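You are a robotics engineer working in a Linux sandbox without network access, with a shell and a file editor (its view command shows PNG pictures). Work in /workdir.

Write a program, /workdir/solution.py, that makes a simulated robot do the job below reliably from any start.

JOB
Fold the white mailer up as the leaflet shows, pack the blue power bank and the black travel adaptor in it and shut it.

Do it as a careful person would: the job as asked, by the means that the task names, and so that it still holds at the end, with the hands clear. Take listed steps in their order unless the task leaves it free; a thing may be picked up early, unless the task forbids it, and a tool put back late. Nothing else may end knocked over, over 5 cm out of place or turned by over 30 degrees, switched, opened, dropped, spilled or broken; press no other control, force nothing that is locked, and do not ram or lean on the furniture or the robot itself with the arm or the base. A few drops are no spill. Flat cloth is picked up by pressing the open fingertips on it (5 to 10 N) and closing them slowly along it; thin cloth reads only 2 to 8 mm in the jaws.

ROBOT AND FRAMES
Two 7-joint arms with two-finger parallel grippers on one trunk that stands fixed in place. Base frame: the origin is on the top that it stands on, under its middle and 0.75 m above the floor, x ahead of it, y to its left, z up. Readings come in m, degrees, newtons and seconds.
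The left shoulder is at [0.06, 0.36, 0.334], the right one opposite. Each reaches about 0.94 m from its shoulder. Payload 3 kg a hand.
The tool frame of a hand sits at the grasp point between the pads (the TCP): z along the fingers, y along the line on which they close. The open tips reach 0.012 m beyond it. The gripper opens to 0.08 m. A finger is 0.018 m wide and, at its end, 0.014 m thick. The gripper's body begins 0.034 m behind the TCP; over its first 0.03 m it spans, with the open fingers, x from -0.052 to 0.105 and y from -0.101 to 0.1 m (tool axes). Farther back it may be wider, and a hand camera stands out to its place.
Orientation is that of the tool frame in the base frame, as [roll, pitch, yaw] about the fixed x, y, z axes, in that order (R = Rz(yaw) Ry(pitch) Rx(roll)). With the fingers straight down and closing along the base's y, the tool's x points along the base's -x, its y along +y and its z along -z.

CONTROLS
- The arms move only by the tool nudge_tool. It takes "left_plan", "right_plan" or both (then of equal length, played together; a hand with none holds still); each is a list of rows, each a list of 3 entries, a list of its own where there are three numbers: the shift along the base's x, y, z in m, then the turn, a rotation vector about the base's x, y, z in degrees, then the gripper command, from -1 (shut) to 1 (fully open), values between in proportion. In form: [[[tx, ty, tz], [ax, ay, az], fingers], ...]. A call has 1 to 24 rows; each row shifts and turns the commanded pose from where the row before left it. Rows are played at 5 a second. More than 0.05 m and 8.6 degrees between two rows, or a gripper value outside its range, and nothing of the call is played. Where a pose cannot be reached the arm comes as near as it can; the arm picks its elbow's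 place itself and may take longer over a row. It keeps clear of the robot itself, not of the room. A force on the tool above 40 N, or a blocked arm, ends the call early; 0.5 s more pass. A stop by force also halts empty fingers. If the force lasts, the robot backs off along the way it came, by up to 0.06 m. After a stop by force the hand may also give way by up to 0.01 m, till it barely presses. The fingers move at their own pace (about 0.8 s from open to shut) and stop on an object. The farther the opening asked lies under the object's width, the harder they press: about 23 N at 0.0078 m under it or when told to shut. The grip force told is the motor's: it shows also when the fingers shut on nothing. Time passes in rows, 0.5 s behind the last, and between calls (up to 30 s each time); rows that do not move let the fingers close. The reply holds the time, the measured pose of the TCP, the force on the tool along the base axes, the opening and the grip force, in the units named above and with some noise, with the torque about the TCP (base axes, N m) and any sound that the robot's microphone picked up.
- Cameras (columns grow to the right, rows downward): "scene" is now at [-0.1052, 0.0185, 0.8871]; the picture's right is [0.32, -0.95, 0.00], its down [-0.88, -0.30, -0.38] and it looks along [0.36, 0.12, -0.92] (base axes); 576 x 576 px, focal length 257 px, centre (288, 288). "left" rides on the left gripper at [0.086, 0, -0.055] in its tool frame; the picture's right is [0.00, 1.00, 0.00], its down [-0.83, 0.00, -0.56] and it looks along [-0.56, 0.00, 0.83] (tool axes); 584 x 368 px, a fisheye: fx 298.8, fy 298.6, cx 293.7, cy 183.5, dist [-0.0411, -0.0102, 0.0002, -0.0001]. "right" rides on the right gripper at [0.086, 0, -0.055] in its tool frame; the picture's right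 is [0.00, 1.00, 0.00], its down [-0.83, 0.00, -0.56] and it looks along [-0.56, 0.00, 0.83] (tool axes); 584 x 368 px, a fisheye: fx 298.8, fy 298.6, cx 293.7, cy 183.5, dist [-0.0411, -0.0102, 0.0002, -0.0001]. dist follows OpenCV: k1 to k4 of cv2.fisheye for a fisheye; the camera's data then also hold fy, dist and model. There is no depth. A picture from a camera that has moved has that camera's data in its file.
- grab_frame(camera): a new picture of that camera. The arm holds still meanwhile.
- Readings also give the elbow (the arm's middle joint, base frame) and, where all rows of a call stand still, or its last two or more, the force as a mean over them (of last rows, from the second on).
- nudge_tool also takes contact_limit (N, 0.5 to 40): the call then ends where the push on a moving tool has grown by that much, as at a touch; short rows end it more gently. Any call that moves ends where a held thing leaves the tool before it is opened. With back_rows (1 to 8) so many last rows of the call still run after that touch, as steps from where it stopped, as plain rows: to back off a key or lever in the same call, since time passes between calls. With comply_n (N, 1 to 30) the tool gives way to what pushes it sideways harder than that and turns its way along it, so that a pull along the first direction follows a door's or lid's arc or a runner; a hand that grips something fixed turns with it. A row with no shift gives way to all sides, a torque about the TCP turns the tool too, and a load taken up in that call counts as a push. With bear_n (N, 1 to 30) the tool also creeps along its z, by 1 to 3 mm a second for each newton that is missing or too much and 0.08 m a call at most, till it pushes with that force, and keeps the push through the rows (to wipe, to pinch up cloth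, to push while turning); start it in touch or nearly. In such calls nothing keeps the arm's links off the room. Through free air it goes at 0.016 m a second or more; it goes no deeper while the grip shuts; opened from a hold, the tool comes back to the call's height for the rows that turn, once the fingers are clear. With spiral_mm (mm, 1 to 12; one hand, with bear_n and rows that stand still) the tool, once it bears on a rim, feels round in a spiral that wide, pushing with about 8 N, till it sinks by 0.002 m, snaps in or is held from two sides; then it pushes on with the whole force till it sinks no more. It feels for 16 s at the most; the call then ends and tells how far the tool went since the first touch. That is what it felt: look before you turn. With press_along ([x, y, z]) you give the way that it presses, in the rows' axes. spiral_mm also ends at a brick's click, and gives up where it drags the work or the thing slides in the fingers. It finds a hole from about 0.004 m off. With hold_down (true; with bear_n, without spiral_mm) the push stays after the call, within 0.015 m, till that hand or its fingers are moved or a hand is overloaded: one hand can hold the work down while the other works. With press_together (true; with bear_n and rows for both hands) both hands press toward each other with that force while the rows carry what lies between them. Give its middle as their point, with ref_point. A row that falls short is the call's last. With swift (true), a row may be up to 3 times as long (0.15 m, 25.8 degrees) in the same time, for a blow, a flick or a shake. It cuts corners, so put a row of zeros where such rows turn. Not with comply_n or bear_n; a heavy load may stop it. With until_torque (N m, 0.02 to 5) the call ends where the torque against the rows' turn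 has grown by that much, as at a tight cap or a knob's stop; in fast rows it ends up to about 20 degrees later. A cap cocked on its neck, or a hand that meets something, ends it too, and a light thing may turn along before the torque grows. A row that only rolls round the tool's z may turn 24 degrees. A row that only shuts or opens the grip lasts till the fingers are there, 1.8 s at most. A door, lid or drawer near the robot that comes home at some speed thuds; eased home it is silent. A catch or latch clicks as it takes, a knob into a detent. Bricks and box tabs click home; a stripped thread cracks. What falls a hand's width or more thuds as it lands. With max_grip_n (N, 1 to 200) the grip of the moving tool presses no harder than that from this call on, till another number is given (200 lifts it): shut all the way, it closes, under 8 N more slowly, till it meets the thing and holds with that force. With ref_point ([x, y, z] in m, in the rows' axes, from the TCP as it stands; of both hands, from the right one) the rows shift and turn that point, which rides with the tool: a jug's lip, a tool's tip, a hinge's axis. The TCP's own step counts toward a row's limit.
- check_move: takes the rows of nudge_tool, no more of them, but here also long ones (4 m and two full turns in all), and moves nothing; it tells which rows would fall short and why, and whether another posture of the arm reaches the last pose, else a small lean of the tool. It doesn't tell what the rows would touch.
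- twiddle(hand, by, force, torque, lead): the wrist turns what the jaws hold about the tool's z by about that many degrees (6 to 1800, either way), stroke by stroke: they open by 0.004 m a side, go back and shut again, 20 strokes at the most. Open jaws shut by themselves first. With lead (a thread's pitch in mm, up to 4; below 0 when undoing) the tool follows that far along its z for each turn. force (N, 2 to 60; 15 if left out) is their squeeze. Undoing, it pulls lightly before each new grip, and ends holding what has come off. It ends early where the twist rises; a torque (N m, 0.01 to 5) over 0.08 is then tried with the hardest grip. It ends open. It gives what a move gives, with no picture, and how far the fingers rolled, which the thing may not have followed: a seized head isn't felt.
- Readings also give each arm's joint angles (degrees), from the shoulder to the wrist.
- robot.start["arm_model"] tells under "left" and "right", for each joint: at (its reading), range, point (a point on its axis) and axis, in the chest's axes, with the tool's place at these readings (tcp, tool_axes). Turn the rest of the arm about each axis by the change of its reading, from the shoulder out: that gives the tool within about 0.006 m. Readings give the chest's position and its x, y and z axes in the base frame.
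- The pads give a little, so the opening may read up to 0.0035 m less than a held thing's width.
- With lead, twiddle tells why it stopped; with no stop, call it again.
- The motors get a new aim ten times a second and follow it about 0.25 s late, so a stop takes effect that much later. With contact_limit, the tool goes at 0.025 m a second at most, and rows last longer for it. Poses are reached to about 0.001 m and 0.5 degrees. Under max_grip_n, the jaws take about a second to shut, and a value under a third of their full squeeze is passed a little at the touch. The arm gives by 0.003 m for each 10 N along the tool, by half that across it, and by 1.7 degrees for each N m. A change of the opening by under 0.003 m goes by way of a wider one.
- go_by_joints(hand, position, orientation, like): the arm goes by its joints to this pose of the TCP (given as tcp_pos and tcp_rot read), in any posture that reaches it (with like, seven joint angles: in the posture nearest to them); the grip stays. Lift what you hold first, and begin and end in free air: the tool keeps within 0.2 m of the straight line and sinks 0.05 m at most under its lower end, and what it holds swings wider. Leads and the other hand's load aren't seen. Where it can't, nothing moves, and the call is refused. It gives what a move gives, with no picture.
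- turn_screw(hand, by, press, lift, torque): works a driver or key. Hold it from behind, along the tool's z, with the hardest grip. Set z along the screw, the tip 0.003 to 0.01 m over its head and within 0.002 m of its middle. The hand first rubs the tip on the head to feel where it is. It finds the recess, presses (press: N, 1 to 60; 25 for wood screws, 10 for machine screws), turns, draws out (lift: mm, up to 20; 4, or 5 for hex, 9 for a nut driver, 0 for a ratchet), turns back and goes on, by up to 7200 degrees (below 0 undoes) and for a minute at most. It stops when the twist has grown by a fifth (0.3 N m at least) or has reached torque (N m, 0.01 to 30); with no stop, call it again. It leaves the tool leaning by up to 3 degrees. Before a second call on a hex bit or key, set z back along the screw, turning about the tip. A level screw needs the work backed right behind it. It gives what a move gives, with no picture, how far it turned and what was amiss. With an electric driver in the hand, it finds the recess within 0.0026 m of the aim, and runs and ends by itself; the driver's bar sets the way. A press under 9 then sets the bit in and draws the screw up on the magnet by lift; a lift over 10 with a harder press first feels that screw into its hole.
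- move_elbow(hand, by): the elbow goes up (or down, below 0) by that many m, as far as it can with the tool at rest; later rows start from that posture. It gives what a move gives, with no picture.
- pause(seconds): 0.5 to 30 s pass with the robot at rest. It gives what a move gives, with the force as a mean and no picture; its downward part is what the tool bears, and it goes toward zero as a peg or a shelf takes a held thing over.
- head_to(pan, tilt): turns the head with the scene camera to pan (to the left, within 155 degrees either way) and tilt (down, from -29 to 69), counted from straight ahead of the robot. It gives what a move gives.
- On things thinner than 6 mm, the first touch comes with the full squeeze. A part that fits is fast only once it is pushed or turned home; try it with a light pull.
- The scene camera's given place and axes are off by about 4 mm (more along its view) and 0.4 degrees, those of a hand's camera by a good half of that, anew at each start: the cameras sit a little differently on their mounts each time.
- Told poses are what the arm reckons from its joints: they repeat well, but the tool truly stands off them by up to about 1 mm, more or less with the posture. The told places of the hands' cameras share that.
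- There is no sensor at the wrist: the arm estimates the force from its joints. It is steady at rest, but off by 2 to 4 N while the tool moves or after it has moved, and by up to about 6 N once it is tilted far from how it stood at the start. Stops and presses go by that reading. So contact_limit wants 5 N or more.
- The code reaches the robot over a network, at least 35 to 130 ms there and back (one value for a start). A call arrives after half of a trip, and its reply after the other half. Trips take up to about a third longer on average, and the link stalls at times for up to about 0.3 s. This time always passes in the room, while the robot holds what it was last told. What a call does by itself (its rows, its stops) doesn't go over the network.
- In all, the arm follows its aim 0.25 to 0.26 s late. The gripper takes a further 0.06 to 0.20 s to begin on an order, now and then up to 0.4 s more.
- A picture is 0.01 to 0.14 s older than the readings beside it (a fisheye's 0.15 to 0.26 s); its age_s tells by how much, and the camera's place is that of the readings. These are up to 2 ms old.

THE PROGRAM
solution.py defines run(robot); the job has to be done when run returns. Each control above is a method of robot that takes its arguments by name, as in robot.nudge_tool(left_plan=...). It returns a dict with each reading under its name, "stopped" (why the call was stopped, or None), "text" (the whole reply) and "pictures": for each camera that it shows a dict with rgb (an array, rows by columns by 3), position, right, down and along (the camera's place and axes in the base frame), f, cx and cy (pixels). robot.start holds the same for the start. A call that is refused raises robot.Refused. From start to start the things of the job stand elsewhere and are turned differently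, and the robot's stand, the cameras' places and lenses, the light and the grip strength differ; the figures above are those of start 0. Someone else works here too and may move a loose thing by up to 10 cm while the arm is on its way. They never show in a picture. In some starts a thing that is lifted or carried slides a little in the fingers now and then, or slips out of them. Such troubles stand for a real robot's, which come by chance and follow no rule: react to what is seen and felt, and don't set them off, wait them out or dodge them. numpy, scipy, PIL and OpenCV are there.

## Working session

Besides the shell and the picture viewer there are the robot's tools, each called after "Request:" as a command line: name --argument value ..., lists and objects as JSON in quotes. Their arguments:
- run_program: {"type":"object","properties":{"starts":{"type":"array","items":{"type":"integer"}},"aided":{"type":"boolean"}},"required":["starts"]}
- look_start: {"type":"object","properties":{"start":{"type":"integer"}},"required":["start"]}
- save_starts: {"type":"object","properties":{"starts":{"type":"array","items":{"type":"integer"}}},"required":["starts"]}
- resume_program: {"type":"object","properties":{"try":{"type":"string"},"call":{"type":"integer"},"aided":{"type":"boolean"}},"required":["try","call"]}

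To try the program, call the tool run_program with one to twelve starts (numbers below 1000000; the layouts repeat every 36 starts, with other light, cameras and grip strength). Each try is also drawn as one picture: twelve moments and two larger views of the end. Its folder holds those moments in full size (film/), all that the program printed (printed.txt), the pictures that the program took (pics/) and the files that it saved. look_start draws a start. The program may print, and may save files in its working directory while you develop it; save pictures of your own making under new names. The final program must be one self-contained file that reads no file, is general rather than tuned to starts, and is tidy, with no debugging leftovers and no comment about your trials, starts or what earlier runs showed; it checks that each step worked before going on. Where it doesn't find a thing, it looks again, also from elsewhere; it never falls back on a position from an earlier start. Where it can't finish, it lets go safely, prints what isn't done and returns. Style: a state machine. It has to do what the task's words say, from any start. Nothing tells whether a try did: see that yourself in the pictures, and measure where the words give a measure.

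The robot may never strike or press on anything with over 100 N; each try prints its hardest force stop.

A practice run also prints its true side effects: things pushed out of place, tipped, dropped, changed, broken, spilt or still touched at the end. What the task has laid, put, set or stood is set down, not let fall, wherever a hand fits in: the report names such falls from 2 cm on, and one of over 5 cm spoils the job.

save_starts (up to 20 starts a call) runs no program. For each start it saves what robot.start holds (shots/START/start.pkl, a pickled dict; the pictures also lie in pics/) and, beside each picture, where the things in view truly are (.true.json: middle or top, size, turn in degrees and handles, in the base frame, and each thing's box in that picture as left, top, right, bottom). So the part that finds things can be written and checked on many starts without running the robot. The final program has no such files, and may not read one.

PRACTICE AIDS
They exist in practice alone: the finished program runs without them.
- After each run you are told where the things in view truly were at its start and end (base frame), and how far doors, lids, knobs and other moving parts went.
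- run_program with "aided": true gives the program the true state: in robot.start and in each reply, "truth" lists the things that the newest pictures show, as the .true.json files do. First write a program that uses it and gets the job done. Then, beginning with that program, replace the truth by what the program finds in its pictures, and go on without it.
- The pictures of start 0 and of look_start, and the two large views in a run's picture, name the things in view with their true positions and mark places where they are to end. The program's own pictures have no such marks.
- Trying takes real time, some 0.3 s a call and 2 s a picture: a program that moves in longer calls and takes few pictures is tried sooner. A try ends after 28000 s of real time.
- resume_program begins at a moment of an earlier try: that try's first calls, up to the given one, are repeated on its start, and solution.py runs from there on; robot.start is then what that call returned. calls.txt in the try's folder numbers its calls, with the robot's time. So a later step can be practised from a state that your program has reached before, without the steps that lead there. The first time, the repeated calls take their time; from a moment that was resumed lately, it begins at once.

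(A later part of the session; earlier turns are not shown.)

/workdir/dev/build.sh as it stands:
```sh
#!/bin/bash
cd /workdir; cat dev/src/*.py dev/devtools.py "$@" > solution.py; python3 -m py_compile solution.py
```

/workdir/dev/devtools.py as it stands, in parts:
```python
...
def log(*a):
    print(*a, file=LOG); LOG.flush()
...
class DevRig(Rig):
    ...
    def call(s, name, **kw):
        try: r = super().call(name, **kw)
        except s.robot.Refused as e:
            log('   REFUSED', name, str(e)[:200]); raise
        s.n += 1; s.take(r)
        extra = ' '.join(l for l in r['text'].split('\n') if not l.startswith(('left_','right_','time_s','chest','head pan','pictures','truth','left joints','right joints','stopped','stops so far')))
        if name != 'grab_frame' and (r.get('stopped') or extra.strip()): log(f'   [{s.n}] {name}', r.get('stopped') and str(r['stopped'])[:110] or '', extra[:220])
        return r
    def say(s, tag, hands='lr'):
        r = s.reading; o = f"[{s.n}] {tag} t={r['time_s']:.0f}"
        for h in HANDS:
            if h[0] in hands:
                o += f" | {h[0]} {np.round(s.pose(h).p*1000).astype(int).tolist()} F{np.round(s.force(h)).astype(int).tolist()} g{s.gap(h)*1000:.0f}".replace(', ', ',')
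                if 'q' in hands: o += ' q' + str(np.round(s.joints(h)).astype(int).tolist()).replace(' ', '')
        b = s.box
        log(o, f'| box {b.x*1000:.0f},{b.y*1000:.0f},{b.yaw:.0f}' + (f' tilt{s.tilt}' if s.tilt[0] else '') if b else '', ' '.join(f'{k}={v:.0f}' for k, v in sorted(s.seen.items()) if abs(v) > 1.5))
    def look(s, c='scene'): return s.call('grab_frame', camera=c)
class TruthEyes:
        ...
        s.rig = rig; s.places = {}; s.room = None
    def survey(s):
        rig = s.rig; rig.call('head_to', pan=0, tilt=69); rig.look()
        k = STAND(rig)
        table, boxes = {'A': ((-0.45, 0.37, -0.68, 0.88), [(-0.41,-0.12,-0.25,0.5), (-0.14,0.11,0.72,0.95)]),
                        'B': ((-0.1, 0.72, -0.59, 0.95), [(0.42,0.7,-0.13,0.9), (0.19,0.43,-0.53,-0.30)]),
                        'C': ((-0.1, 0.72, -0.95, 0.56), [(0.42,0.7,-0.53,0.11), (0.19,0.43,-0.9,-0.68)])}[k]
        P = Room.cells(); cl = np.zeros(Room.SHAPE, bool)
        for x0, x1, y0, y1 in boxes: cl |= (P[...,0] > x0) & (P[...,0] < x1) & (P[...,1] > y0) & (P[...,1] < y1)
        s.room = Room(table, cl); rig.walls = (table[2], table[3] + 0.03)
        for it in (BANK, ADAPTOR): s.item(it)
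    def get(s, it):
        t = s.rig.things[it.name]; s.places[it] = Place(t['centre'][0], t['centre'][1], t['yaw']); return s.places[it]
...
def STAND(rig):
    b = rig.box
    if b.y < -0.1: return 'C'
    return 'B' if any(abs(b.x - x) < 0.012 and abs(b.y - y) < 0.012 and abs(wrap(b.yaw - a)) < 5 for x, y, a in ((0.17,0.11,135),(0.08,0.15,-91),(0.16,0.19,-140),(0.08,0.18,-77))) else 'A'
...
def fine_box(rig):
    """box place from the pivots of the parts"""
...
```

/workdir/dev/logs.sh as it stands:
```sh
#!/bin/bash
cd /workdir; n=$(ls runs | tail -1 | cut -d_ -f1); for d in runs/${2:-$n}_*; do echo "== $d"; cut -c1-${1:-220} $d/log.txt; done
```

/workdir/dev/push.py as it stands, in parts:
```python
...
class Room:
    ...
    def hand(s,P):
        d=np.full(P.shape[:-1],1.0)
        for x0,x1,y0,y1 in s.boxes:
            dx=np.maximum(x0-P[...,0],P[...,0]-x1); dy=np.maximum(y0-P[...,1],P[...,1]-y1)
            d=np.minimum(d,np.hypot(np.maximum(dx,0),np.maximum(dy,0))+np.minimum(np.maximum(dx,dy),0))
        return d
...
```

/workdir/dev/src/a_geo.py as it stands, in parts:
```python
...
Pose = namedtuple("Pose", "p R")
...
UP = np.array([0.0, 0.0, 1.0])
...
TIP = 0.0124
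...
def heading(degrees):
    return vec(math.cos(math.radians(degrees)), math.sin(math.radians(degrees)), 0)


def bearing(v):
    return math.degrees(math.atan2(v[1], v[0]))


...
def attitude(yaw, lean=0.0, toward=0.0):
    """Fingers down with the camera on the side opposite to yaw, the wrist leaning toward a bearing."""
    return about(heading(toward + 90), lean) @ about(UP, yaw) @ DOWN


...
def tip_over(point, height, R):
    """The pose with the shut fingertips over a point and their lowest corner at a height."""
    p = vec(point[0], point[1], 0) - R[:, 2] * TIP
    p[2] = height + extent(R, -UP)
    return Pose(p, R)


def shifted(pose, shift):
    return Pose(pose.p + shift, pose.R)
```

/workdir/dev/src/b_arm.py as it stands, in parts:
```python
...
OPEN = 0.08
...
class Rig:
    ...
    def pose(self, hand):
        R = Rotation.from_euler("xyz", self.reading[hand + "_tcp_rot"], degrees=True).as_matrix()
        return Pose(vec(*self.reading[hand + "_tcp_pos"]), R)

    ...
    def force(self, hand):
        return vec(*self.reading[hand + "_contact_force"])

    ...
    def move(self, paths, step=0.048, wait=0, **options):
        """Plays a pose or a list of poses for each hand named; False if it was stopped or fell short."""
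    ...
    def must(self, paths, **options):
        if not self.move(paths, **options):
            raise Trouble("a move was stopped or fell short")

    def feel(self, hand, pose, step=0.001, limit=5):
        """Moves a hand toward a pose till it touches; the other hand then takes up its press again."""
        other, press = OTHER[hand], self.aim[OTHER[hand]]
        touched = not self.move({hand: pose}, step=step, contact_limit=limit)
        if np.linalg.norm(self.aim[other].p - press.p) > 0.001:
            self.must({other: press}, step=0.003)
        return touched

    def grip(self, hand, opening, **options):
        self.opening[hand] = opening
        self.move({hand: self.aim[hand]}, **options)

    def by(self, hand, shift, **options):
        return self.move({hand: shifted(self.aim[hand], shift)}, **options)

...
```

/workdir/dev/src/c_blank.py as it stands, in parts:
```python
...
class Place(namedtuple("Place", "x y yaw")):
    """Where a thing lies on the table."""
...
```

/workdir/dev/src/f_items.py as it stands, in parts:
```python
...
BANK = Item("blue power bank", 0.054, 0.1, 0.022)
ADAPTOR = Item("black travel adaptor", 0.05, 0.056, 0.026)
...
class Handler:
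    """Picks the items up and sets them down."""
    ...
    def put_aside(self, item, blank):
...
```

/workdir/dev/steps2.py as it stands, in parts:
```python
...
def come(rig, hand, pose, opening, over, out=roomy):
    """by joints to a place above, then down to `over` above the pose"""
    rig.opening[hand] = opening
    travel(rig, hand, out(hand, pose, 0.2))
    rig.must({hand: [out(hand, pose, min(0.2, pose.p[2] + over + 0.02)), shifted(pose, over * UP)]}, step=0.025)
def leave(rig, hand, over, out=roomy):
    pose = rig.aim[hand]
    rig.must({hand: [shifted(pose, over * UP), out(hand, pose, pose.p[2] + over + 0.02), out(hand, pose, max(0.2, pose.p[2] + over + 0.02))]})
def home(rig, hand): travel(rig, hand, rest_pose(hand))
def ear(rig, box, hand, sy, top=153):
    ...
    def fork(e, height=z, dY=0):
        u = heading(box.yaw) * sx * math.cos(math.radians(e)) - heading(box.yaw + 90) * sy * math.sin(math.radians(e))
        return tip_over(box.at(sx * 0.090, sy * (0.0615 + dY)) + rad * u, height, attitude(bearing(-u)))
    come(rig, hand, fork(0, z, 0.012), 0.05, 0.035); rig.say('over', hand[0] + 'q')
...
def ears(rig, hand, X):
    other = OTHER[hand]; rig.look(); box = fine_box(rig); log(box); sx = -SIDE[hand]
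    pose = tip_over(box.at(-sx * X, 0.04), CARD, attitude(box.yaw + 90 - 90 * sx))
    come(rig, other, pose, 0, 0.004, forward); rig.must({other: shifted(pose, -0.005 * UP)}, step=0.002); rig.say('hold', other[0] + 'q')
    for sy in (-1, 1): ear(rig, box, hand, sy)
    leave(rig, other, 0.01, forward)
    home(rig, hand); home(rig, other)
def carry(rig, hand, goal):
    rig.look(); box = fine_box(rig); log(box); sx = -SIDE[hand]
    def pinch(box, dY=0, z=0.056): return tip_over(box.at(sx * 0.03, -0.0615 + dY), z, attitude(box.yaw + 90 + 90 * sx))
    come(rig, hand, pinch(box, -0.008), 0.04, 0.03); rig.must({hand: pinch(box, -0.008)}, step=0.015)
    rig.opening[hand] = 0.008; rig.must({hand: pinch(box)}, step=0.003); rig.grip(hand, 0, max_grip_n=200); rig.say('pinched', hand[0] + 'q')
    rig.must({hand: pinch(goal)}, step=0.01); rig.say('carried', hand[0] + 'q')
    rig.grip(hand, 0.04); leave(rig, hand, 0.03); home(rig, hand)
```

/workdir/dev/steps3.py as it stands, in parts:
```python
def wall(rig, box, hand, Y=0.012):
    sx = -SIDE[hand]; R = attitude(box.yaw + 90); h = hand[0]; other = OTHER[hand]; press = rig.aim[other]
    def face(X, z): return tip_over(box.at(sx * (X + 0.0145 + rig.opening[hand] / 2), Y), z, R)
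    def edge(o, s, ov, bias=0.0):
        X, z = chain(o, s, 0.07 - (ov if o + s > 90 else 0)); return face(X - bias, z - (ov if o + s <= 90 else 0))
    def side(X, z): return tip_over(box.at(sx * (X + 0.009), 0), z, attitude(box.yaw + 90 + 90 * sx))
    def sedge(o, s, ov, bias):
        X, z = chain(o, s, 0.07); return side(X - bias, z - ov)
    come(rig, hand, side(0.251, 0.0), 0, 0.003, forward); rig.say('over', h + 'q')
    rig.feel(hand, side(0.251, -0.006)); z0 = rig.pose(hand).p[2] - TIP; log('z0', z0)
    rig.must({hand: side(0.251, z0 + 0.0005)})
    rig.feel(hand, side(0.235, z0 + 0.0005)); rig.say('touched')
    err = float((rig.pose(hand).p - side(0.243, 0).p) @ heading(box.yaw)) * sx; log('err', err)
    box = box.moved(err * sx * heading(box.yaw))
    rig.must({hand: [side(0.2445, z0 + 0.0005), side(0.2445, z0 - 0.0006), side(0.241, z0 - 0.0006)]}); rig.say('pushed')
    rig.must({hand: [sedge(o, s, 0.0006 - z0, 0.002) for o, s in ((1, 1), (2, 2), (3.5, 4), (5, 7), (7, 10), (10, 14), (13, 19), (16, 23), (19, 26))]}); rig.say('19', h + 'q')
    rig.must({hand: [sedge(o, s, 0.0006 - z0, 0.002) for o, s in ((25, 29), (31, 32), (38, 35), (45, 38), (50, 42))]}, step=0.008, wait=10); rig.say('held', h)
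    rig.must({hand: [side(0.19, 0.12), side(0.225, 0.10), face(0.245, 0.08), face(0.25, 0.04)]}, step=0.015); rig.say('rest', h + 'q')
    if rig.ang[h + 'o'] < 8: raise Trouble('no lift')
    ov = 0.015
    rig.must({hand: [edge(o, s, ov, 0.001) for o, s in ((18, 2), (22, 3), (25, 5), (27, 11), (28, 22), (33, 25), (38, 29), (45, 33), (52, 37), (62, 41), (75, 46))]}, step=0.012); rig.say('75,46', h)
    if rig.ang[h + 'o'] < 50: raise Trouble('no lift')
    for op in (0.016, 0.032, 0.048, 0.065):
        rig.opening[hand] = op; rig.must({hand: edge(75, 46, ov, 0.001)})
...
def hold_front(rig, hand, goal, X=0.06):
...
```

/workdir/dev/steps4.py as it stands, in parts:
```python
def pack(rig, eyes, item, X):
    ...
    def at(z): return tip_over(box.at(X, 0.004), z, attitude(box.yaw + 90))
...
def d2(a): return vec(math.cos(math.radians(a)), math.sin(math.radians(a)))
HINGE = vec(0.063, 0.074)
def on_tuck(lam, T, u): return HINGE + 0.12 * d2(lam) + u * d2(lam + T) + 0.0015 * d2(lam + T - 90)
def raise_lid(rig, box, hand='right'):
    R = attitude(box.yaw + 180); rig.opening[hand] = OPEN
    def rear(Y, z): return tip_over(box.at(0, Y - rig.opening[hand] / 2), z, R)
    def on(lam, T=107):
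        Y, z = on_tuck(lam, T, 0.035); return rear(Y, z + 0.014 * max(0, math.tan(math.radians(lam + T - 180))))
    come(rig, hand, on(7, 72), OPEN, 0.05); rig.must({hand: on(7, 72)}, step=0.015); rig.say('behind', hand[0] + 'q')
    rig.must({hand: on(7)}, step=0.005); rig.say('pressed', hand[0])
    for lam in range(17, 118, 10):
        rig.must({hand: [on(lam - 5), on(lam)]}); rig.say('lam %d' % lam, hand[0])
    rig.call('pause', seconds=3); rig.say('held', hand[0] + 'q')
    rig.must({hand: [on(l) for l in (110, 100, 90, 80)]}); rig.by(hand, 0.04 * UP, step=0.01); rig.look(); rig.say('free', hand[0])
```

```bash
cd /workdir && python3 - <<'EOF'
s=open('dev/steps4.py').read()
s=s[:s.index('def raise_lid')]
s+='''def raise_lid(rig, box, hand='right'):
    R = attitude(box.yaw + 90, 20, box.yaw + 90)
    def behind(lam, back=0.0):
        P = HINGE + (0.1215 - 0.0135 * (lam > 70)) * d2(lam) + 0.0015 * d2(lam - 90) + (0.0103 + back) * d2(-20) + 0.0124 * (lam > 70) * d2(70)
        return Pose(box.at(0, *P), R)
    come(rig, hand, behind(4, 0.02), 0, 0.08); rig.must({hand: behind(4, 0.015)}, step=0.015); rig.say('behind', hand[0] + 'q')
    rig.must({hand: behind(4, 0.0)}, step=0.005); rig.say('pressed', hand[0])
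    for lam in range(15, 126, 10):
        rig.must({hand: [behind(lam - 5, -0.002), behind(lam, -0.002)]}); rig.say('lam %d' % lam, hand[0])
    rig.call('pause', seconds=3); rig.say('held', hand[0] + 'q')
    rig.must({hand: [behind(l) for l in (115, 105, 95, 85, 75, 71)]}); rig.by(hand, 0.05 * UP, step=0.015); rig.look(); rig.say('free', hand[0])
def shut_lid(rig, box, hand='right'):
    R = attitude(box.yaw + 180); rig.opening[hand] = OPEN; lam0 = rig.ang['B'] + rig.ang['L']
    def rear(lam, s):
        Y, z = HINGE + s * d2(lam) + 0.0015 * d2(lam - 90); return tip_over(box.at(0, Y - rig.opening[hand] / 2), z, R)
    first = shifted(rear(lam0, 0.12), 0.006 * heading(box.yaw + 90))
    rig.must({hand: shifted(first, 0.04 * UP)}); rig.say('over', hand[0] + 'q')
    rig.must({hand: shifted(first, -0.02 * UP)}, step=0.01); rig.say('astride', hand[0])
    for lam, s, op in ((100, 0.095, 0.08), (110, 0.09, 0.08), (120, 0.085, 0.08), (130, 0.078, 0.08), (134, 0.074, 0.072), (136, 0.072, 0.064), (138, 0.07, 0.056), (143, 0.065, 0.056), (147, 0.062, 0.056), (151, 0.062, 0.056), (156, 0.062, 0.056),
                       (158, 0.062, 0.064), (160, 0.062, 0.072), (163, 0.064, 0.08), (168, 0.066, 0.08), (173, 0.066, 0.08), (177, 0.066, 0.08), (180, 0.066, 0.08), (183, 0.066, 0.08)):
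        rig.opening[hand] = op; ok = rig.move({hand: rear(lam, s)}, step=0.006, wait=1); rig.say('lam %d' % lam, hand[0])
        if not ok or rig.force(hand)[2] > 12: break
    rig.call('pause', seconds=3); rig.say('held', hand[0] + 'q')
    rig.by(hand, 0.03 * UP, step=0.004); rig.say('up', hand[0]); rig.call('pause', seconds=3); rig.look(hand); rig.look(); rig.say('free', hand[0])
'''
open('dev/steps4.py','w').write(s)
s=open('dev/devtools.py').read()
s=s.replace("def survey(s):","def survey(s, k=None):").replace("k = STAND(rig)","k = k or STAND(rig)")
open('dev/devtools.py','w').write(s)
EOF
cat > dev/y6.py <<'EOF'
def experiment(robot):
    rig = DevRig(robot); eyes = TruthEyes(rig)
    rig.things.setdefault(ADAPTOR.name, {'centre': [0.181, 0.719, 0.013], 'yaw': -18})
    eyes.survey('B')
    pack(rig, eyes, ADAPTOR, 0.030)
    eyes.places[ADAPTOR] = rig.box
    Handler(rig, eyes).put_aside(BANK, rig.box); rig.look('left'); eyes.get(BANK); log(eyes.places)
    pack(rig, eyes, BANK, -0.026)
    rig.look(); box = fine_box(rig); log(box); rig.say('packed')
    raise_lid(rig, box); box = fine_box(rig); log(box)
    shut_lid(rig, box)
EOF
dev/build.sh dev/steps.py dev/steps2.py dev/steps3.py dev/steps4.py dev/y6.py
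```

```text
(no output)
```

Request:
resume_program --try "054_start9" --call 329 --aided true

```text
start 9: the program ran to its end; ended at 721 s after 90 calls; force stops 0; side effects: post box lid is still touched; picture: runs/057_start9/film.png
truly, at the start (base frame, m): white mailer middle [0.078, 0.155, 0.002], turned -91.0 degrees; blue power bank middle [0.261, 0.551, 0.011], turned 72.0 degrees; white mailer inside top [0.082, 0.155, 0.003], turned -91.0 degrees; black travel adaptor middle [0.256, -0.165, 0.013], turned 87.0 degrees; yellow long-sleeved t-shirt middle [0.565, 0.044, 0.024], its own corners (two of the hem, then the upper outer ends) [[0.627, 0.084, 0.009], [0.631, 0.043, 0.006], [0.601, -0.035, 0.008], [0.488, 0.052, 0.006]], the middle of its top edge [0.589, -0.039, 0.006], 18% lying open; red t-shirt middle [0.552, 0.34, 0.023], its own corners (two of the hem, then the upper outer ends) [[0.636, 0.308, 0.007], [0.553, 0.295, 0.026], [0.521, 0.387, 0.006], [0.629, 0.224, 0.006]], the middle of its top edge [0.461, 0.346, 0.008], 25% lying open; laundry tray middle [0.56, 0.19, 0.02], turned -90.0 degrees; white mailer tuck flap middle [0.365, 0.149, 0.002], turned to -0.0 degrees (shut 90.0, open 0.0); mailer leaflet middle [0.591, 0.748, 0.133], turned -91.0 degrees; white mailer left lid wing middle [0.275, 0.26, 0.002], turned to 0.0 degrees (shut 90.0, open 0.0); white mailer right lid wing middle [0.27, 0.041, 0.002], turned to 0.0 degrees (shut 90.0, open 0.0); white mailer lid middle [0.272, 0.151, 0.002], turned to -0.0 degrees (shut 90.0, open 0.0); white mailer left back ear middle [0.177, 0.271, 0.002], turned to 0.0 degrees (shut 90.0, open 0.0); white mailer left inner wall middle [0.082, 0.364, 0.002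], turned to 0.0 degrees (shut 90.0, open 0.0); white mailer right back ear middle [0.171, 0.035, 0.002], turned to 0.0 degrees (shut 90.0, open 0.0)
truly, at the end (base frame, m): white mailer middle [0.209, -0.001, 0.002], turned -92.0 degrees; blue power bank middle [0.215, 0.026, 0.014], turned -91.0 degrees; white mailer inside top [0.213, -0.001, 0.003], turned -92.0 degrees; black travel adaptor middle [0.214, -0.031, 0.016], turned -92.0 degrees; white mailer tuck flap middle [0.215, -0.001, 0.182], turned to 92.7 degrees (shut 90.0, open 0.0); white mailer lid middle [0.26, -0.002, 0.133], turned to 15.6 degrees (shut 90.0, open 0.0); white mailer left lid wing middle [0.237, 0.086, 0.127], turned to 78.0 degrees (shut 90.0, open 0.0); white mailer right lid wing middle [0.232, -0.09, 0.127], turned to 77.3 degrees (shut 90.0, open 0.0); white mailer left wall top middle [0.212, 0.089, 0.075], turned to 88.4 degrees (shut 90.0, open 0.0); white mailer right wall top middle [0.207, -0.091, 0.075], turned to 88.9 degrees (shut 90.0, open 0.0); white mailer back wall middle [0.272, -0.003, 0.038], turned to 87.5 degrees (shut 90.0, open 0.0); white mailer front wall middle [0.147, 0.001, 0.038], turned to 89.8 degrees (shut 90.0, open 0.0); white mailer left inner wall middle [0.212, 0.085, 0.039], turned to 91.0 degrees (shut 90.0, open 0.0); white mailer right inner wall middle [0.207, -0.087, 0.039], turned to 90.6 degrees (shut 90.0, open 0.0); white mailer left outer wall middle [0.212, 0.093, 0.038], turned to 89.6 degrees (shut 90.0, open 0.0); white mailer right outer wall middle [0.206, -0.094, 0.038], turned to 89.6 degrees (shut 90.0, open 0.0)
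truly, parts that move: white mailer tuck flap turns from 90 (shut) to 0 (open) degrees: -0 at the start, -0 to 92.7 on the way, 92.7 at the end; white mailer left lid wing turns from 90 (shut) to 0 (open) degrees: 0 at the start, 0 to 79.3 on the way, 78 at the end; white mailer right lid wing turns from 90 (shut) to 0 (open) degrees: 0 at the start, 0 to 78.6 on the way, 77.3 at the end; white mailer lid turns from 90 (shut) to 0 (open) degrees: -0 at the start, -80.6 to 20.7 on the way, 15.6 at the end; white mailer left back ear turns from 90 (shut) to 0 (open) degrees: 0 at the start, 0 to 89.5 on the way, 89.5 at the end; white mailer left inner wall turns from 90 (shut) to 0 (open) degrees: 0 at the start, 0 to 99.3 on the way, 91 at the end; white mailer right back ear turns from 90 (shut) to 0 (open) degrees: 0 at the start, 0 to 89.5 on the way, 89.5 at the end; white mailer right wall top turns from 90 (shut) to 0 (open) degrees: 82.6 at the start, 82.6 to 88.9 on the way, 88.9 at the end
```

```bash
cd /workdir; dev/logs.sh 200
```

```text
== runs/057_start9
[11] picked 0.050 t=605 | l [181,719,75] F[0,0,-1] g49 q[-38,9,-29,159,18,14,-12] | box 280,-1,-90 B=87 L=-81 T=92 rbe=90 ri=97 ro=90 rt=83 rw=78
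Place(x=np.float64(0.27977524681130445), y=np.float64(-0.001038490370255312), yaw=-89.89257487095503)
[15] over t=612 | l [284,-31,124] F[0,2,-1] g49 q[31,8,28,147,-7,27,65] | box 280,-1,-90 B=87 F=90 L=-81 lbe=90 li=99 lt=80 lw=78 rbe=90 ri=97 ro=90 rt=83 rw=78
[17] in t=616 | l [285,-31,50] F[0,1,1] g49 | box 280,-1,-90 B=87 F=90 L=-81 lbe=90 lfe=90 li=99 lo=90 lt=80 rbe=90 rfe=90 ri=97 ro=90 rt=83
   [18] nudge_tool stopped in row 10 (left hand): the force on the tool changed by as much as was asked; the commanded pose now l 
[18] low t=619 | l [285,-31,42] F[-1,1,3] g49 | box 280,-1,-90 B=87 F=90 L=-81 lbe=90 lfe=90 li=99 lo=90 lt=80 rbe=90 rfe=90 ri=97 ro=90 rt=83
{'name': 'black travel adaptor', 'centre': [0.285, -0.032, 0.016], 'size': [0.05, 0.056, 0.026], 'yaw': -89.0, 'tilt': 0, 'foot_top_z': [0.003, 0.029]}
   [33] nudge_tool stopped in row 5 (left hand): the force on the tool changed by as much as was asked; the commanded pose now li 
{Item(name='blue power bank', width=0.054, length=0.1, height=0.022): Place(x=0.18, y=0.72, yaw=161.0), Item(name='black travel adaptor', width=0.05, length=0.056, height=0.026): Place(x=0.279, y=-0.0
[45] picked 0.054 t=655 | l [180,720,70] F[0,0,-2] g54 q[-70,8,-1,159,1,12,-181] | box 279,-2,-90 B=87 L=-81 T=92 rbe=90 ri=96 ro=90 rt=83 rw=78
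Place(x=np.float64(0.2793263887665533), y=np.float64(-0.0021155087694761654), yaw=-89.67852479162204)
[50] over t=664 | l [283,24,121] F[0,1,-2] g54 q[47,1,10,156,-1,23,57] | box 279,-2,-90 B=87 F=90 L=-81 lbe=90 li=99 lt=80 lw=78 rbe=90 ri=96 ro=90 rt=83 rw=78
[52] in t=667 | l [284,24,51] F[-1,0,-1] g54 | box 279,-2,-90 B=87 F=90 lbe=90 lfe=90 li=99 lo=90 lt=80 rbe=90 rfe=90 ri=96 ro=90 rt=83
   [53] nudge_tool stopped in row 9 (left hand): the force on the tool changed by as much as was asked; the commanded pose now li 
[53] low t=670 | l [284,24,43] F[0,1,-2] g54 | box 279,-2,-90 B=87 F=90 lbe=90 lfe=90 li=99 lo=90 lt=80 rbe=90 rfe=90 ri=96 ro=90 rt=83
{'name': 'blue power bank', 'centre': [0.283, 0.024, 0.014], 'size': [0.054, 0.1, 0.022], 'yaw': -90.0, 'tilt': 0, 'foot_top_z': [0.003, 0.025]}
Place(x=np.float64(0.2793333333333334), y=np.float64(-0.0020000000000000018), yaw=-89.69196114260015)
[59] packed t=676 | l [420,361,260] F[-2,0,0] g60 | r [420,-360,260] F[0,1,0] g24 | box 279,-2,-90 lbe=90 lo=90 lt=80 lw=78 rbe=90 ro=90 rt=83 rw=78
[62] behind t=681 | r [487,-1,73] F[1,0,0] g0 q[32,32,6,112,11,53,28] | box 279,-2,-90 B=87 L=-81 T=92 lbe=90 lt=80 lw=78 rbe=90 ri=96 rt=83 rw=78
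[63] pressed t=683 | r [473,-1,77] F[2,0,0] g0 | box 279,-2,-90 B=87 L=-81 T=92 lbe=90 li=99 lt=80 lw=78 rbe=90 ri=96 rt=83 rw=78
[64] lam 15 t=684 | r [467,-1,101] F[2,-1,0] g0 | box 278,-2,-90 B=87 L=-72 T=92 lbe=90 li=99 lt=80 lw=78 rbe=90 ri=96 rt=83 rw=78
[65] lam 25 t=684 | r [461,0,122] F[3,0,-1] g0 | box 278,-2,-90 B=87 L=-62 T=92 lbe=90 li=99 lt=80 lw=78 rbe=90 ri=96 rt=83 rw=78
[66] lam 35 t=686 | r [450,-1,140] F[2,1,-1] g0 | box 276,-2,-90 B=87 L=-53 T=92 lbe=90 li=99 lt=80 lw=78 rbe=90 ri=96 rt=83 rw=78
[67] lam 45 t=686 | r [437,-1,156] F[1,-1,0] g0 | box 276,-2,-90 B=87 L=-43 T=92 lbe=90 li=99 lt=80 lw=78 rbe=90 ri=96 rt=83 rw=78
[68] lam 55 t=687 | r [421,-1,170] F[0,0,-1] g0 | box 276,-2,-90 B=87 L=-33 T=92 lbe=90 li=99 lt=80 lw=78 rbe=90 ri=96 rt=83 rw=78
[69] lam 65 t=688 | r [403,-1,181] F[3,0,-1] g0 | box 275,-2,-90 B=87 L=-23 T=92 lbe=90 li=99 lo=90 lt=80 lw=78 rbe=90 ri=96 rt=83 rw=78
[70] lam 75 t=689 | r [383,-2,187] F[2,0,0] g0 | box 275,-2,-90 B=87 L=-13 T=92 lbe=90 li=99 lo=90 lt=80 lw=78 rbe=90 ri=96 rt=83 rw=78
[71] lam 85 t=690 | r [365,-1,191] F[0,0,0] g0 | box 275,-2,-90 B=87 L=-3 T=92 lbe=90 li=99 lo=90 lt=80 lw=78 rbe=90 ri=96 rt=83 rw=78
[72] lam 95 t=691 | r [346,-2,191] F[1,0,0] g0 | box 275,-2,-90 B=87 L=7 T=92 lbe=90 li=99 lo=90 lt=80 lw=78 rbe=90 ri=96 rt=83 rw=78
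[73] lam 105 t=692 | r [328,-2,188] F[2,0,0] g0 | box 275,-2,-90 B=87 L=17 T=92 lbe=90 li=99 lo=90 lt=80 lw=78 rbe=90 ri=96 rt=83 rw=78
[74] lam 115 t=693 | r [310,-2,182] F[2,-1,2] g0 | box 259,-3,-91 B=87 L=18 T=92 lbe=90 li=99 lo=90 lt=81 lw=78 rbe=90 ri=96 rt=83 rw=78
[75] lam 125 t=694 | r [294,-2,173] F[3,0,2] g0 | box 241,-2,-90 B=87 L=19 T=92 lbe=90 li=98 lo=90 lt=82 lw=78 rbe=90 ri=96 rt=83 rw=78
[76] held t=698 | r [294,-2,172] F[1,0,1] g0 q[38,2,14,142,20,51,37] | box 241,-2,-90 B=87 L=19 T=92 lbe=90 li=98 lo=90 lt=82 lw=79 rbe=90 ri=96 rt=83 rw=78
[79] free t=701 | r [392,-1,234] F[0,0,0] g0 | box 241,-2,-90 B=87 L=-2 T=92 lbe=90 li=98 lo=90 lt=82 lw=79 rbe=90 ri=96 rt=83 rw=78
Place(x=np.float64(0.24072501908873617), y=np.float64(-0.0020367109443024216), yaw=-90.82018557537494)
[80] over t=704 | r [281,-2,246] F[1,0,0] g80 q[46,-15,13,149,5,46,-34] | box 241,-2,-90 B=87 L=-2 T=92 lbe=90 li=98 lo=90 lt=82 lw=79 rbe=90 ri=96 rt=83 rw=78
[81] astride t=706 | r [280,-2,186] F[2,0,2] g80 | box 241,-2,-90 B=87 L=-2 T=92 lbe=90 li=98 lo=90 lt=82 lw=79 rbe=90 ri=96 rt=83 rw=78
[82] lam 100 t=708 | r [248,-2,181] F[1,0,0] g80 | box 241,-2,-90 B=87 F=90 L=14 T=92 lbe=90 li=98 lo=90 lt=82 lw=79 ri=96 rt=83 rw=78
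[83] lam 110 t=709 | r [234,-1,173] F[4,0,2] g80 | box 233,-2,-91 B=87 F=90 L=19 T=92 li=98 lo=90 lt=82 lw=79 ri=96 ro=90 rt=83 rw=78
[84] lam 120 t=710 | r [222,-1,162] F[3,0,1] g80 | box 218,-1,-92 B=87 F=90 L=19 T=92 li=98 lo=90 lt=82 lw=79 ri=96 ro=90 rt=83 rw=78
[85] lam 130 t=712 | r [215,0,154] F[5,-2,17] g80 | box 212,-1,-91 B=87 F=90 L=21 T=93 li=92 lo=90 lt=87 lw=79 ri=92 ro=90 rt=88 rw=79
[86] held t=715 | r [215,0,154] F[4,-2,17] g80 q[48,-7,20,158,3,28,-24] | box 212,-1,-91 B=88 F=90 L=21 T=93 li=91 lo=90 lt=88 lw=78 ri=91 ro=90 rt=89 rw=78
[87] up t=717 | r [214,-1,178] F[1,1,-1] g80 | box 209,-1,-92 B=88 F=90 L=16 T=93 li=91 lo=90 lt=88 lw=78 ri=91 ro=90 rt=89 rw=77
[90] free t=721 | r [214,-1,178] F[0,1,-1] g80 | box 209,-1,-92 B=88 F=90 L=16 T=93 li=91 lo=90 lt=88 lw=78 ri=91 ro=90 rt=89 rw=77
```

```bash
cd /workdir && nproc; grep -n "150\|held\|back" runs/031_start9/log.txt | cut -c1-200 | tail -8; python3 - <<'EOF'
s=open('dev/steps2.py').read()
s=s.replace("""        return tip_over(box.at(sx * 0.090, sy * (0.0615 + dY)) + rad * u, height, attitude(bearing(-u)))""",
"""        lean = (sy > 0) * np.interp(e, (50, 120), (0, 16))
        return tip_over(box.at(sx * 0.090, sy * (0.0615 + dY)) + rad * u, height - 0.009 * math.sin(math.radians(lean)), attitude(bearing(-u), lean, bearing(u)))""")
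open('dev/steps2.py','w').write(s)
s=open('dev/steps3.py').read()
s=s.replace("def wall(rig, box, hand, Y=0.012)","def wall(rig, box, hand, Y=0.004)")
open('dev/steps3.py','w').write(s)
EOF
cat > dev/y7.py <<'EOF'
def experiment(robot):
    rig = DevRig(robot); rig.opening['right'] = 0; rig.aim['right'] = shifted(rig.aim['right'], -0.004 * UP); eyes = TruthEyes(rig)
    rig.look(); box = Place(0.296, -0.041, -90.0)
    ear(rig, box, 'left', 1); leave(rig, 'right', 0.01, forward); home(rig, 'left'); home(rig, 'right')
    rig.look(); rig.say('look', '')
    if rig.ang['lw'] < 84: return
    carry(rig, 'right', Place(0.295, 0.075, -90))
    ears(rig, 'right', 0.155)
    rig.look(); rig.say('look', '')
    box = fine_box(rig); log(box)
    def grab(gap, Y, z, yaw):
        rig.opening['left'] = gap; return tip_over(box.at(-0.092, Y), z, attitude(box.yaw + yaw))
    come(rig, 'left', grab(0.044, 0.004, 0.07, 6), 0.044, 0.012); rig.say('over', 'lq')
    for gap, Y, z, yaw in ((0.044, 0.004, 0.070, 6), (0.036, 0.003, 0.068, 9), (0.028, 0.002, 0.066, 12), (0.02, 0.001, 0.063, 15), (0.012, 0, 0.06, 18), (0.006, 0, 0.057, 18)):
        rig.must({'left': grab(gap, Y, z, yaw)}, step=0.002, wait=1)
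    rig.say('grab', 'l'); rig.look(); box = fine_box(rig); log(box)
    wall(rig, box, 'right'); leave(rig, 'left', 0.03); home(rig, 'left'); rig.look(); rig.say('free')
    pinch = hold_front(rig, 'right', Place(0.315, -0.06, -90))
    rig.look(); box = fine_box(rig); log(box)
    wall(rig, box, 'left'); home(rig, 'left')
    rig.must({'right': [pinch(Place(0.315, -0.06, -90)), pinch(Place(0.28, 0.0, -90))]}, step=0.01)
    rig.grip('right', 0.024); leave(rig, 'right', 0.03); home(rig, 'right'); rig.look(); rig.say('end')
    rig.things.setdefault(ADAPTOR.name, {'centre': [0.181, 0.719, 0.013], 'yaw': -18})
    eyes.survey('B')
    pack(rig, eyes, ADAPTOR, 0.030)
    eyes.places[ADAPTOR] = rig.box
    Handler(rig, eyes).put_aside(BANK, rig.box); rig.look('left'); eyes.get(BANK)
    pack(rig, eyes, BANK, -0.026)
    rig.look(); box = fine_box(rig); log(box); rig.say('packed')
    raise_lid(rig, box); box = fine_box(rig); log(box)
    shut_lid(rig, box)
EOF
sed -i 's/for lam in range(15, 126, 10)/for lam in range(15, 106, 10)/; s/(115, 105, 95, 85, 75, 71)/(95, 85, 75, 71)/' dev/steps4.py
dev/build.sh dev/steps.py dev/steps2.py dev/steps3.py dev/steps4.py dev/y7.py; sed -n 162,167p runs/042_start9/calls.txt
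```

```text
2
12:[13] 150 t=111 | r [279,-44,43] F[1,0,4] g0 | box 57,3,-92 T=148
14:[15] held t=118 | r [275,-44,34] F[1,0,4] g0 | box 57,3,-92 T=158
15:[16] back t=121 | r [349,-46,63] F[1,-1,0] g0 | box 57,3,-92 T=93
28:[37] 150 t=160 | l [332,51,36] F[1,0,2] g0 | r [328,-62,34] F[1,0,1] g0 | box 122,-3,-91 T=93 lw=149 rw=152
29:[38] held t=165 | l [332,51,36] F[1,0,2] g0 | r [328,-62,34] F[1,0,2] g0 | box 122,-3,-91 T=93 lw=149 rw=152
30:[39] back t=168 | l [332,108,59] F[0,1,1] g0 | r [326,-119,58] F[2,0,0] g0 | box 122,-3,-91 T=93 lw=87 rw=89
162 315.4 s nudge_tool
163 316.6 s nudge_tool
164 318.0 s nudge_tool
165 320.6 s go_by_joints
166 322.2 s nudge_tool
167 323.2 s nudge_tool
```

Request:
resume_program --try "042_start9" --call 164 --aided true

```text
start 9: the program ran to its end; ended at 466 s after 77 calls; force stops 1, the hardest at 40 N; side effects: post box left front ear is still touched; post box left back ear is still touched; picture: runs/058_start9/film.png
truly, at the start (base frame, m): white mailer middle [0.078, 0.155, 0.002], turned -91.0 degrees; blue power bank middle [0.261, 0.551, 0.011], turned 72.0 degrees; white mailer inside top [0.082, 0.155, 0.003], turned -91.0 degrees; black travel adaptor middle [0.256, -0.165, 0.013], turned 87.0 degrees; yellow long-sleeved t-shirt middle [0.565, 0.044, 0.024], its own corners (two of the hem, then the upper outer ends) [[0.627, 0.084, 0.009], [0.631, 0.043, 0.006], [0.601, -0.035, 0.008], [0.488, 0.052, 0.006]], the middle of its top edge [0.589, -0.039, 0.006], 18% lying open; red t-shirt middle [0.552, 0.34, 0.023], its own corners (two of the hem, then the upper outer ends) [[0.636, 0.308, 0.007], [0.553, 0.295, 0.026], [0.521, 0.387, 0.006], [0.629, 0.224, 0.006]], the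 middle of its top edge [0.461, 0.346, 0.008], 25% lying open; laundry tray middle [0.56, 0.19, 0.02], turned -90.0 degrees; white mailer tuck flap middle [0.365, 0.149, 0.002], turned to -0.0 degrees (shut 90.0, open 0.0); mailer leaflet middle [0.591, 0.748, 0.133], turned -91.0 degrees; white mailer left lid wing middle [0.275, 0.26, 0.002], turned to 0.0 degrees (shut 90.0, open 0.0); white mailer right lid wing middle [0.27, 0.041, 0.002], turned to 0.0 degrees (shut 90.0, open 0.0); white mailer lid middle [0.272, 0.151, 0.002], turned to -0.0 degrees (shut 90.0, open 0.0); white mailer left back ear middle [0.177, 0.271, 0.002], turned to 0.0 degrees (shut 90.0, open 0.0); white mailer left inner wall middle [0.082, 0.364, 0.002], turned to 0.0 degrees (shut 90.0, open 0.0); white mailer right back ear middle [0.171, 0.035, 0.002], turned to 0.0 degrees (shut 90.0, open 0.0)
truly, at the end (base frame, m): white mailer middle [0.297, 0.074, 0.002], turned -89.0 degrees; blue power bank middle [0.261, 0.551, 0.011], turned 72.0 degrees; white mailer inside top [0.301, 0.074, 0.003], turned -89.0 degrees; black travel adaptor middle [0.181, 0.719, 0.013], turned -18.0 degrees; white mailer left back ear middle [0.331, 0.167, 0.038], turned to 85.5 degrees (shut 90.0, open 0.0); white mailer left front ear middle [0.261, 0.165, 0.038], turned to 87.1 degrees (shut 90.0, open 0.0); white mailer right inner wall middle [0.3, -0.135, 0.002], turned to -0.3 degrees (shut 90.0, open 0.0); white mailer left outer wall middle [0.295, 0.204, 0.002], turned to 0.2 degrees (shut 90.0, open 0.0); white mailer left wall top middle [0.295, 0.244, 0.002], turned to 0.7 degrees (shut 90.0, open 0.0); white mailer right wall top middle [0.3, -0.096, 0.002], turned to -0.3 degrees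 (shut 90.0, open 0.0); white mailer back wall middle [0.36, 0.075, 0.038], turned to 88.0 degrees (shut 90.0, open 0.0); white mailer front wall middle [0.234, 0.073, 0.038], turned to 87.5 degrees (shut 90.0, open 0.0); white mailer left lid wing middle [0.415, 0.159, 0.11], turned to 86.6 degrees (shut 90.0, open 0.0); white mailer left inner wall middle [0.294, 0.283, 0.002], turned to -0.0 degrees (shut 90.0, open 0.0); white mailer right outer wall middle [0.299, -0.056, 0.002], turned to 0.3 degrees (shut 90.0, open 0.0); white mailer lid middle [0.421, 0.076, 0.083], turned to -79.5 degrees (shut 90.0, open 0.0)
truly, parts that move: white mailer tuck flap turns from 90 (shut) to 0 (open) degrees: -0 at the start, -0 to 92.7 on the way, 92.1 at the end; white mailer left lid wing turns from 90 (shut) to 0 (open) degrees: 0 at the start, 0 to 86.8 on the way, 86.6 at the end; white mailer right lid wing turns from 90 (shut) to 0 (open) degrees: 0 at the start, 0 to 88.4 on the way, 88.2 at the end; white mailer lid turns from 90 (shut) to 0 (open) degrees: -0 at the start, -79.5 to -0 on the way, -79.5 at the end; white mailer left back ear turns from 90 (shut) to 0 (open) degrees: 0 at the start, -1.1 to 153.2 on the way, 85.5 at the end; white mailer left inner wall turns from 90 (shut) to 0 (open) degrees: 0 at the start, 0 to 0 on the way, -0 at the end; white mailer right back ear turns from 90 (shut) to 0 (open) degrees: 0 at the start, -1.1 to 152.9 on the way, 87.9 at the end; white mailer right inner wall turns from 90 (shut) to 0 (open) degrees: -0 at the start, -0.3 to 0.1 on the way, -0.3 at the end
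```

```bash
cd /workdir; dev/logs.sh 190 | grep -v "op 0\|Place\|lam [1-8]5 "
```

```text
== runs/058_start9
[3] over t=322 | l [369,98,98] F[2,1,1] g50 q[38,6,2,155,0,19,-50] | box 296,-41,-90 B=67 lfe=86 lw=87
[6] pinched t=326 | l [358,98,62] F[0,1,0] g3 q[39,12,2,156,-1,12,-48] | box 296,-41,-90 B=90 lfe=86 lw=87
[7] 90 t=329 | l [307,49,63] F[0,1,0] g3 q[90,15,-33,158,5,5,53] | box 297,-41,-90 B=92 F=79 lbe=90 lfe=86 lw=87
[8] top t=332 | l [334,3,62] F[-2,3,1] g3 q[113,32,-51,140,23,31,107] | box 297,-41,-90 tilt(1, 0.002) B=91 F=79 L=-77 lbe=153 lfe=86 lw=87
[10] back t=338 | l [307,50,64] F[-3,2,5] g3 | box 295,-42,-89 B=88 F=79 lbe=87 lfe=86 lw=87
[12] free t=341 | box 295,-42,-89 B=70 lbe=87 lfe=86 lw=87 rw=88
[16] look t=350 | box 295,-42,-89 lw=87 rw=88
[22] pinched t=358 | r [234,-73,69] F[1,-1,1] g3 q[57,4,2,167,-1,9,-31] | box 296,-41,-89 B=67 F=90 L=-78 lbe=87 lfe=86
[23] carried t=361 | r [234,45,69] F[1,1,2] g3 q[63,15,4,148,-4,17,-21] | box 296,75,-90 B=67 F=90 L=-78 lbe=87 lfe=86
[30] hold t=372 | l [336,230,15] F[-3,2,14] g0 q[25,17,0,168,1,-6,-65] | box 296,75,-90 B=67 F=79 L=-78 T=92 lbe=87 lfe=86 lw=87
[32] over t=376 | r [222,-57,97] F[1,0,2] g50 q[60,-2,2,166,0,16,-28] | box 296,75,-90 B=67 F=79 lbe=87 lfe=86 lw=87
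[35] pinched t=380 | r [234,-58,62] F[0,-1,1] g3 q[58,7,2,164,-2,8,-29] | box 296,75,-90 F=90 lbe=87 lfe=86 lw=87
[36] 90 t=384 | r [277,-15,63] F[0,-1,0] g3 q[39,13,16,154,-15,14,-111] | box 296,75,-90 B=67 F=89 lbe=87 lfe=86 rfe=90
[37] top t=387 | r [255,21,64] F[4,-3,4] g4 q[29,17,29,149,-28,18,-159] | box 296,75,-90 B=67 F=87 lbe=87 lfe=86 lw=87 rfe=148
[39] back t=394 | r [277,-16,63] F[1,1,0] g3 | box 296,75,-90 B=67 F=89 lbe=87 lfe=86 rfe=88
[41] free t=396 | box 296,75,-90 B=67 F=80 L=-78 lbe=87 lfe=86 lw=87 rfe=86
[43] over t=400 | r [370,-64,97] F[1,0,0] g50 q[42,8,2,151,-1,21,-46] | box 296,75,-90 lbe=87 lfe=86 lw=87 rfe=86 rw=88
[46] pinched t=405 | r [358,-64,63] F[2,-1,0] g3 q[42,14,2,152,-2,15,-44] | box 296,75,-90 B=90 lbe=87 lfe=86 rfe=86 rw=88
[47] 90 t=408 | r [307,-15,62] F[0,-1,0] g3 q[90,17,-30,154,5,7,56] | box 297,75,-90 B=92 F=80 lbe=87 lfe=86 rbe=90 rfe=86 rw=88
[48] top t=411 | r [334,30,63] F[1,-4,3] g3 q[112,35,-50,134,24,35,107] | box 296,75,-90 B=91 F=80 L=-79 lbe=87 lfe=86 rbe=153 rfe=86 rw=88
[50] back t=418 | r [307,-17,64] F[1,0,3] g3 | box 295,75,-90 B=89 F=80 lbe=87 lfe=86 rbe=88 rfe=86 rw=88
[52] free t=420 | box 295,75,-90 B=70 F=80 L=-79 lbe=87 lfe=86 lw=87 rbe=88 rfe=86 rw=88
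[56] look t=428 | box 295,75,-90 L=-79 T=92 lbe=87 lfe=86 lw=87
[58] over t=432 | l [299,167,94] F[2,1,1] g43 q[38,-6,1,172,1,13,-46] | box 295,75,-90 B=70 F=80 L=-79 T=92 lbe=87 lfe=86 lw=87 rbe=88 rfe=86
[64] grab t=440 | l [296,166,75] F[1,1,15] g4 | box 297,74,-89 B=88 F=87 L=-80 T=92 lbe=85 lfe=86 lw=87 rbe=88 rfe=86
[67] over t=444 | r [302,-186,16] F[2,-1,1] g0 q[37,16,-1,170,-1,-6,-54] | box 297,74,-89 B=88 F=87 L=-80 lbe=84 lfe=86 lw=87
   [68] nudge_tool stopped in row 5 (right hand): the force on the tool passed its limit at 40 N (the readings are from after the 
z0 -9.99999999999994e-05
   [71] nudge_tool stopped in row 9 (right hand): the force on the tool changed by as much as was asked; the commanded pose now l 
[72] touched t=451 | l [297,166,74] F[1,3,20] g4 | r [301,-179,12] F[1,-1,0] g0 | box 298,74,-89 B=88 F=87 L=-80 lbe=85 lfe=86 lw=87
err 0.0012226759127367689
[73] pushed t=452 | l [297,166,74] F[1,3,19] g4 | r [302,-179,12] F[2,-7,2] g0 | box 297,74,-89 B=88 F=87 L=-80 lbe=86 lfe=87 lw=87
[74] 19 t=455 | r [301,-153,90] F[1,0,-1] g0 q[36,-3,5,170,2,13,-52] | box 297,74,-89 B=88 F=87 lbe=86 lfe=87 lw=87 rfe=86
[76] held t=461 | r [300,-76,146] F[2,0,-1] g0 | box 297,74,-89 B=88 F=87 lbe=86 lfe=87 lw=87 rbe=88 rfe=86 rw=88
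[77] rest t=466 | r [306,-191,53] F[2,0,0] g0 q[21,6,9,172,-15,2,44] | box 297,74,-89 B=88 F=88 L=-80 lbe=86 lfe=87 lw=87
Traceback (most recent call last):
  File "solution.py", line 755, in run
    try: experiment(robot)
         ~~~~~~~~~~^^^^^^^
  File "solution.py", line 1029, in experiment
    wall(rig, box, 'right'); leave(rig, 'left', 0.03); home(rig, 'left'); rig.look(); rig.say('free')
    ~~~~^^^^^^^^^^^^^^^^^^^
  File "solution.py", line 945, in wall
    if rig.ang[h + 'o'] < 8: raise Trouble('no lift')
                             ^^^^^^^^^^^^^^^^^^^^^^^^
<run_path>.Trouble: no lift
```

```bash
cd /workdir && python3 - <<'EOF'
s=open('dev/steps3.py').read()
s=s.replace("""    rig.feel(hand, side(0.251, -0.006)); z0 = rig.pose(hand).p[2] - TIP; log('z0', z0)
""","""    rig.move({hand: side(0.251, -0.002)}, step=0.001, wait=2); z0 = rig.pose(hand).p[2] - TIP; log('z0', z0, rig.force(hand))
""")
s=s.replace("""    rig.must({hand: side(0.251, z0 + 0.0005)})
    rig.feel(hand, side(0.235, z0 + 0.0005)); rig.say('touched')""","""    z0 += 0.0005; rig.must({hand: side(0.251, z0)}, wait=1); log(rig.pose(hand).p, rig.force(hand))
    rig.feel(hand, side(0.235, z0)); rig.say('touched')""")
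s=s.replace("""rig.must({hand: [side(0.2445, z0 + 0.0005), side(0.2445, z0 - 0.0006), side(0.241, z0 - 0.0006)]}); rig.say('pushed')""","""rig.must({hand: side(0.241, z0)}, step=0.001, wait=1); rig.say('pushed')""")
s=s.replace("0.0006 - z0","-z0").replace("((1, 1), (2, 2), (3.5, 4)","((0.3, 0.3), (1, 1), (2, 2), (3.5, 4)")
open('dev/steps3.py','w').write(s)
s=open('dev/y7.py').read()
a=s.index("    rig = DevRig"); b=s.index("    wall(rig, box, 'right')")
s=s[:a]+"    rig = DevRig(robot); rig.opening['left'] = 0.006; rig.aim['left'] = shifted(rig.aim['left'], -0.005 * UP); eyes = TruthEyes(rig); rig.look(); box = fine_box(rig); log(box)\n"+s[b:]
open('dev/y8.py','w').write(s)
EOF
dev/build.sh dev/steps.py dev/steps2.py dev/steps3.py dev/steps4.py dev/y8.py; sed -n 227,232p runs/058_start9/calls.txt
```

```text
227 438.3 s nudge_tool
228 439.5 s nudge_tool
229 439.6 s grab_frame
230 441.7 s go_by_joints
231 444.1 s nudge_tool
232 445.7 s nudge_tool
```

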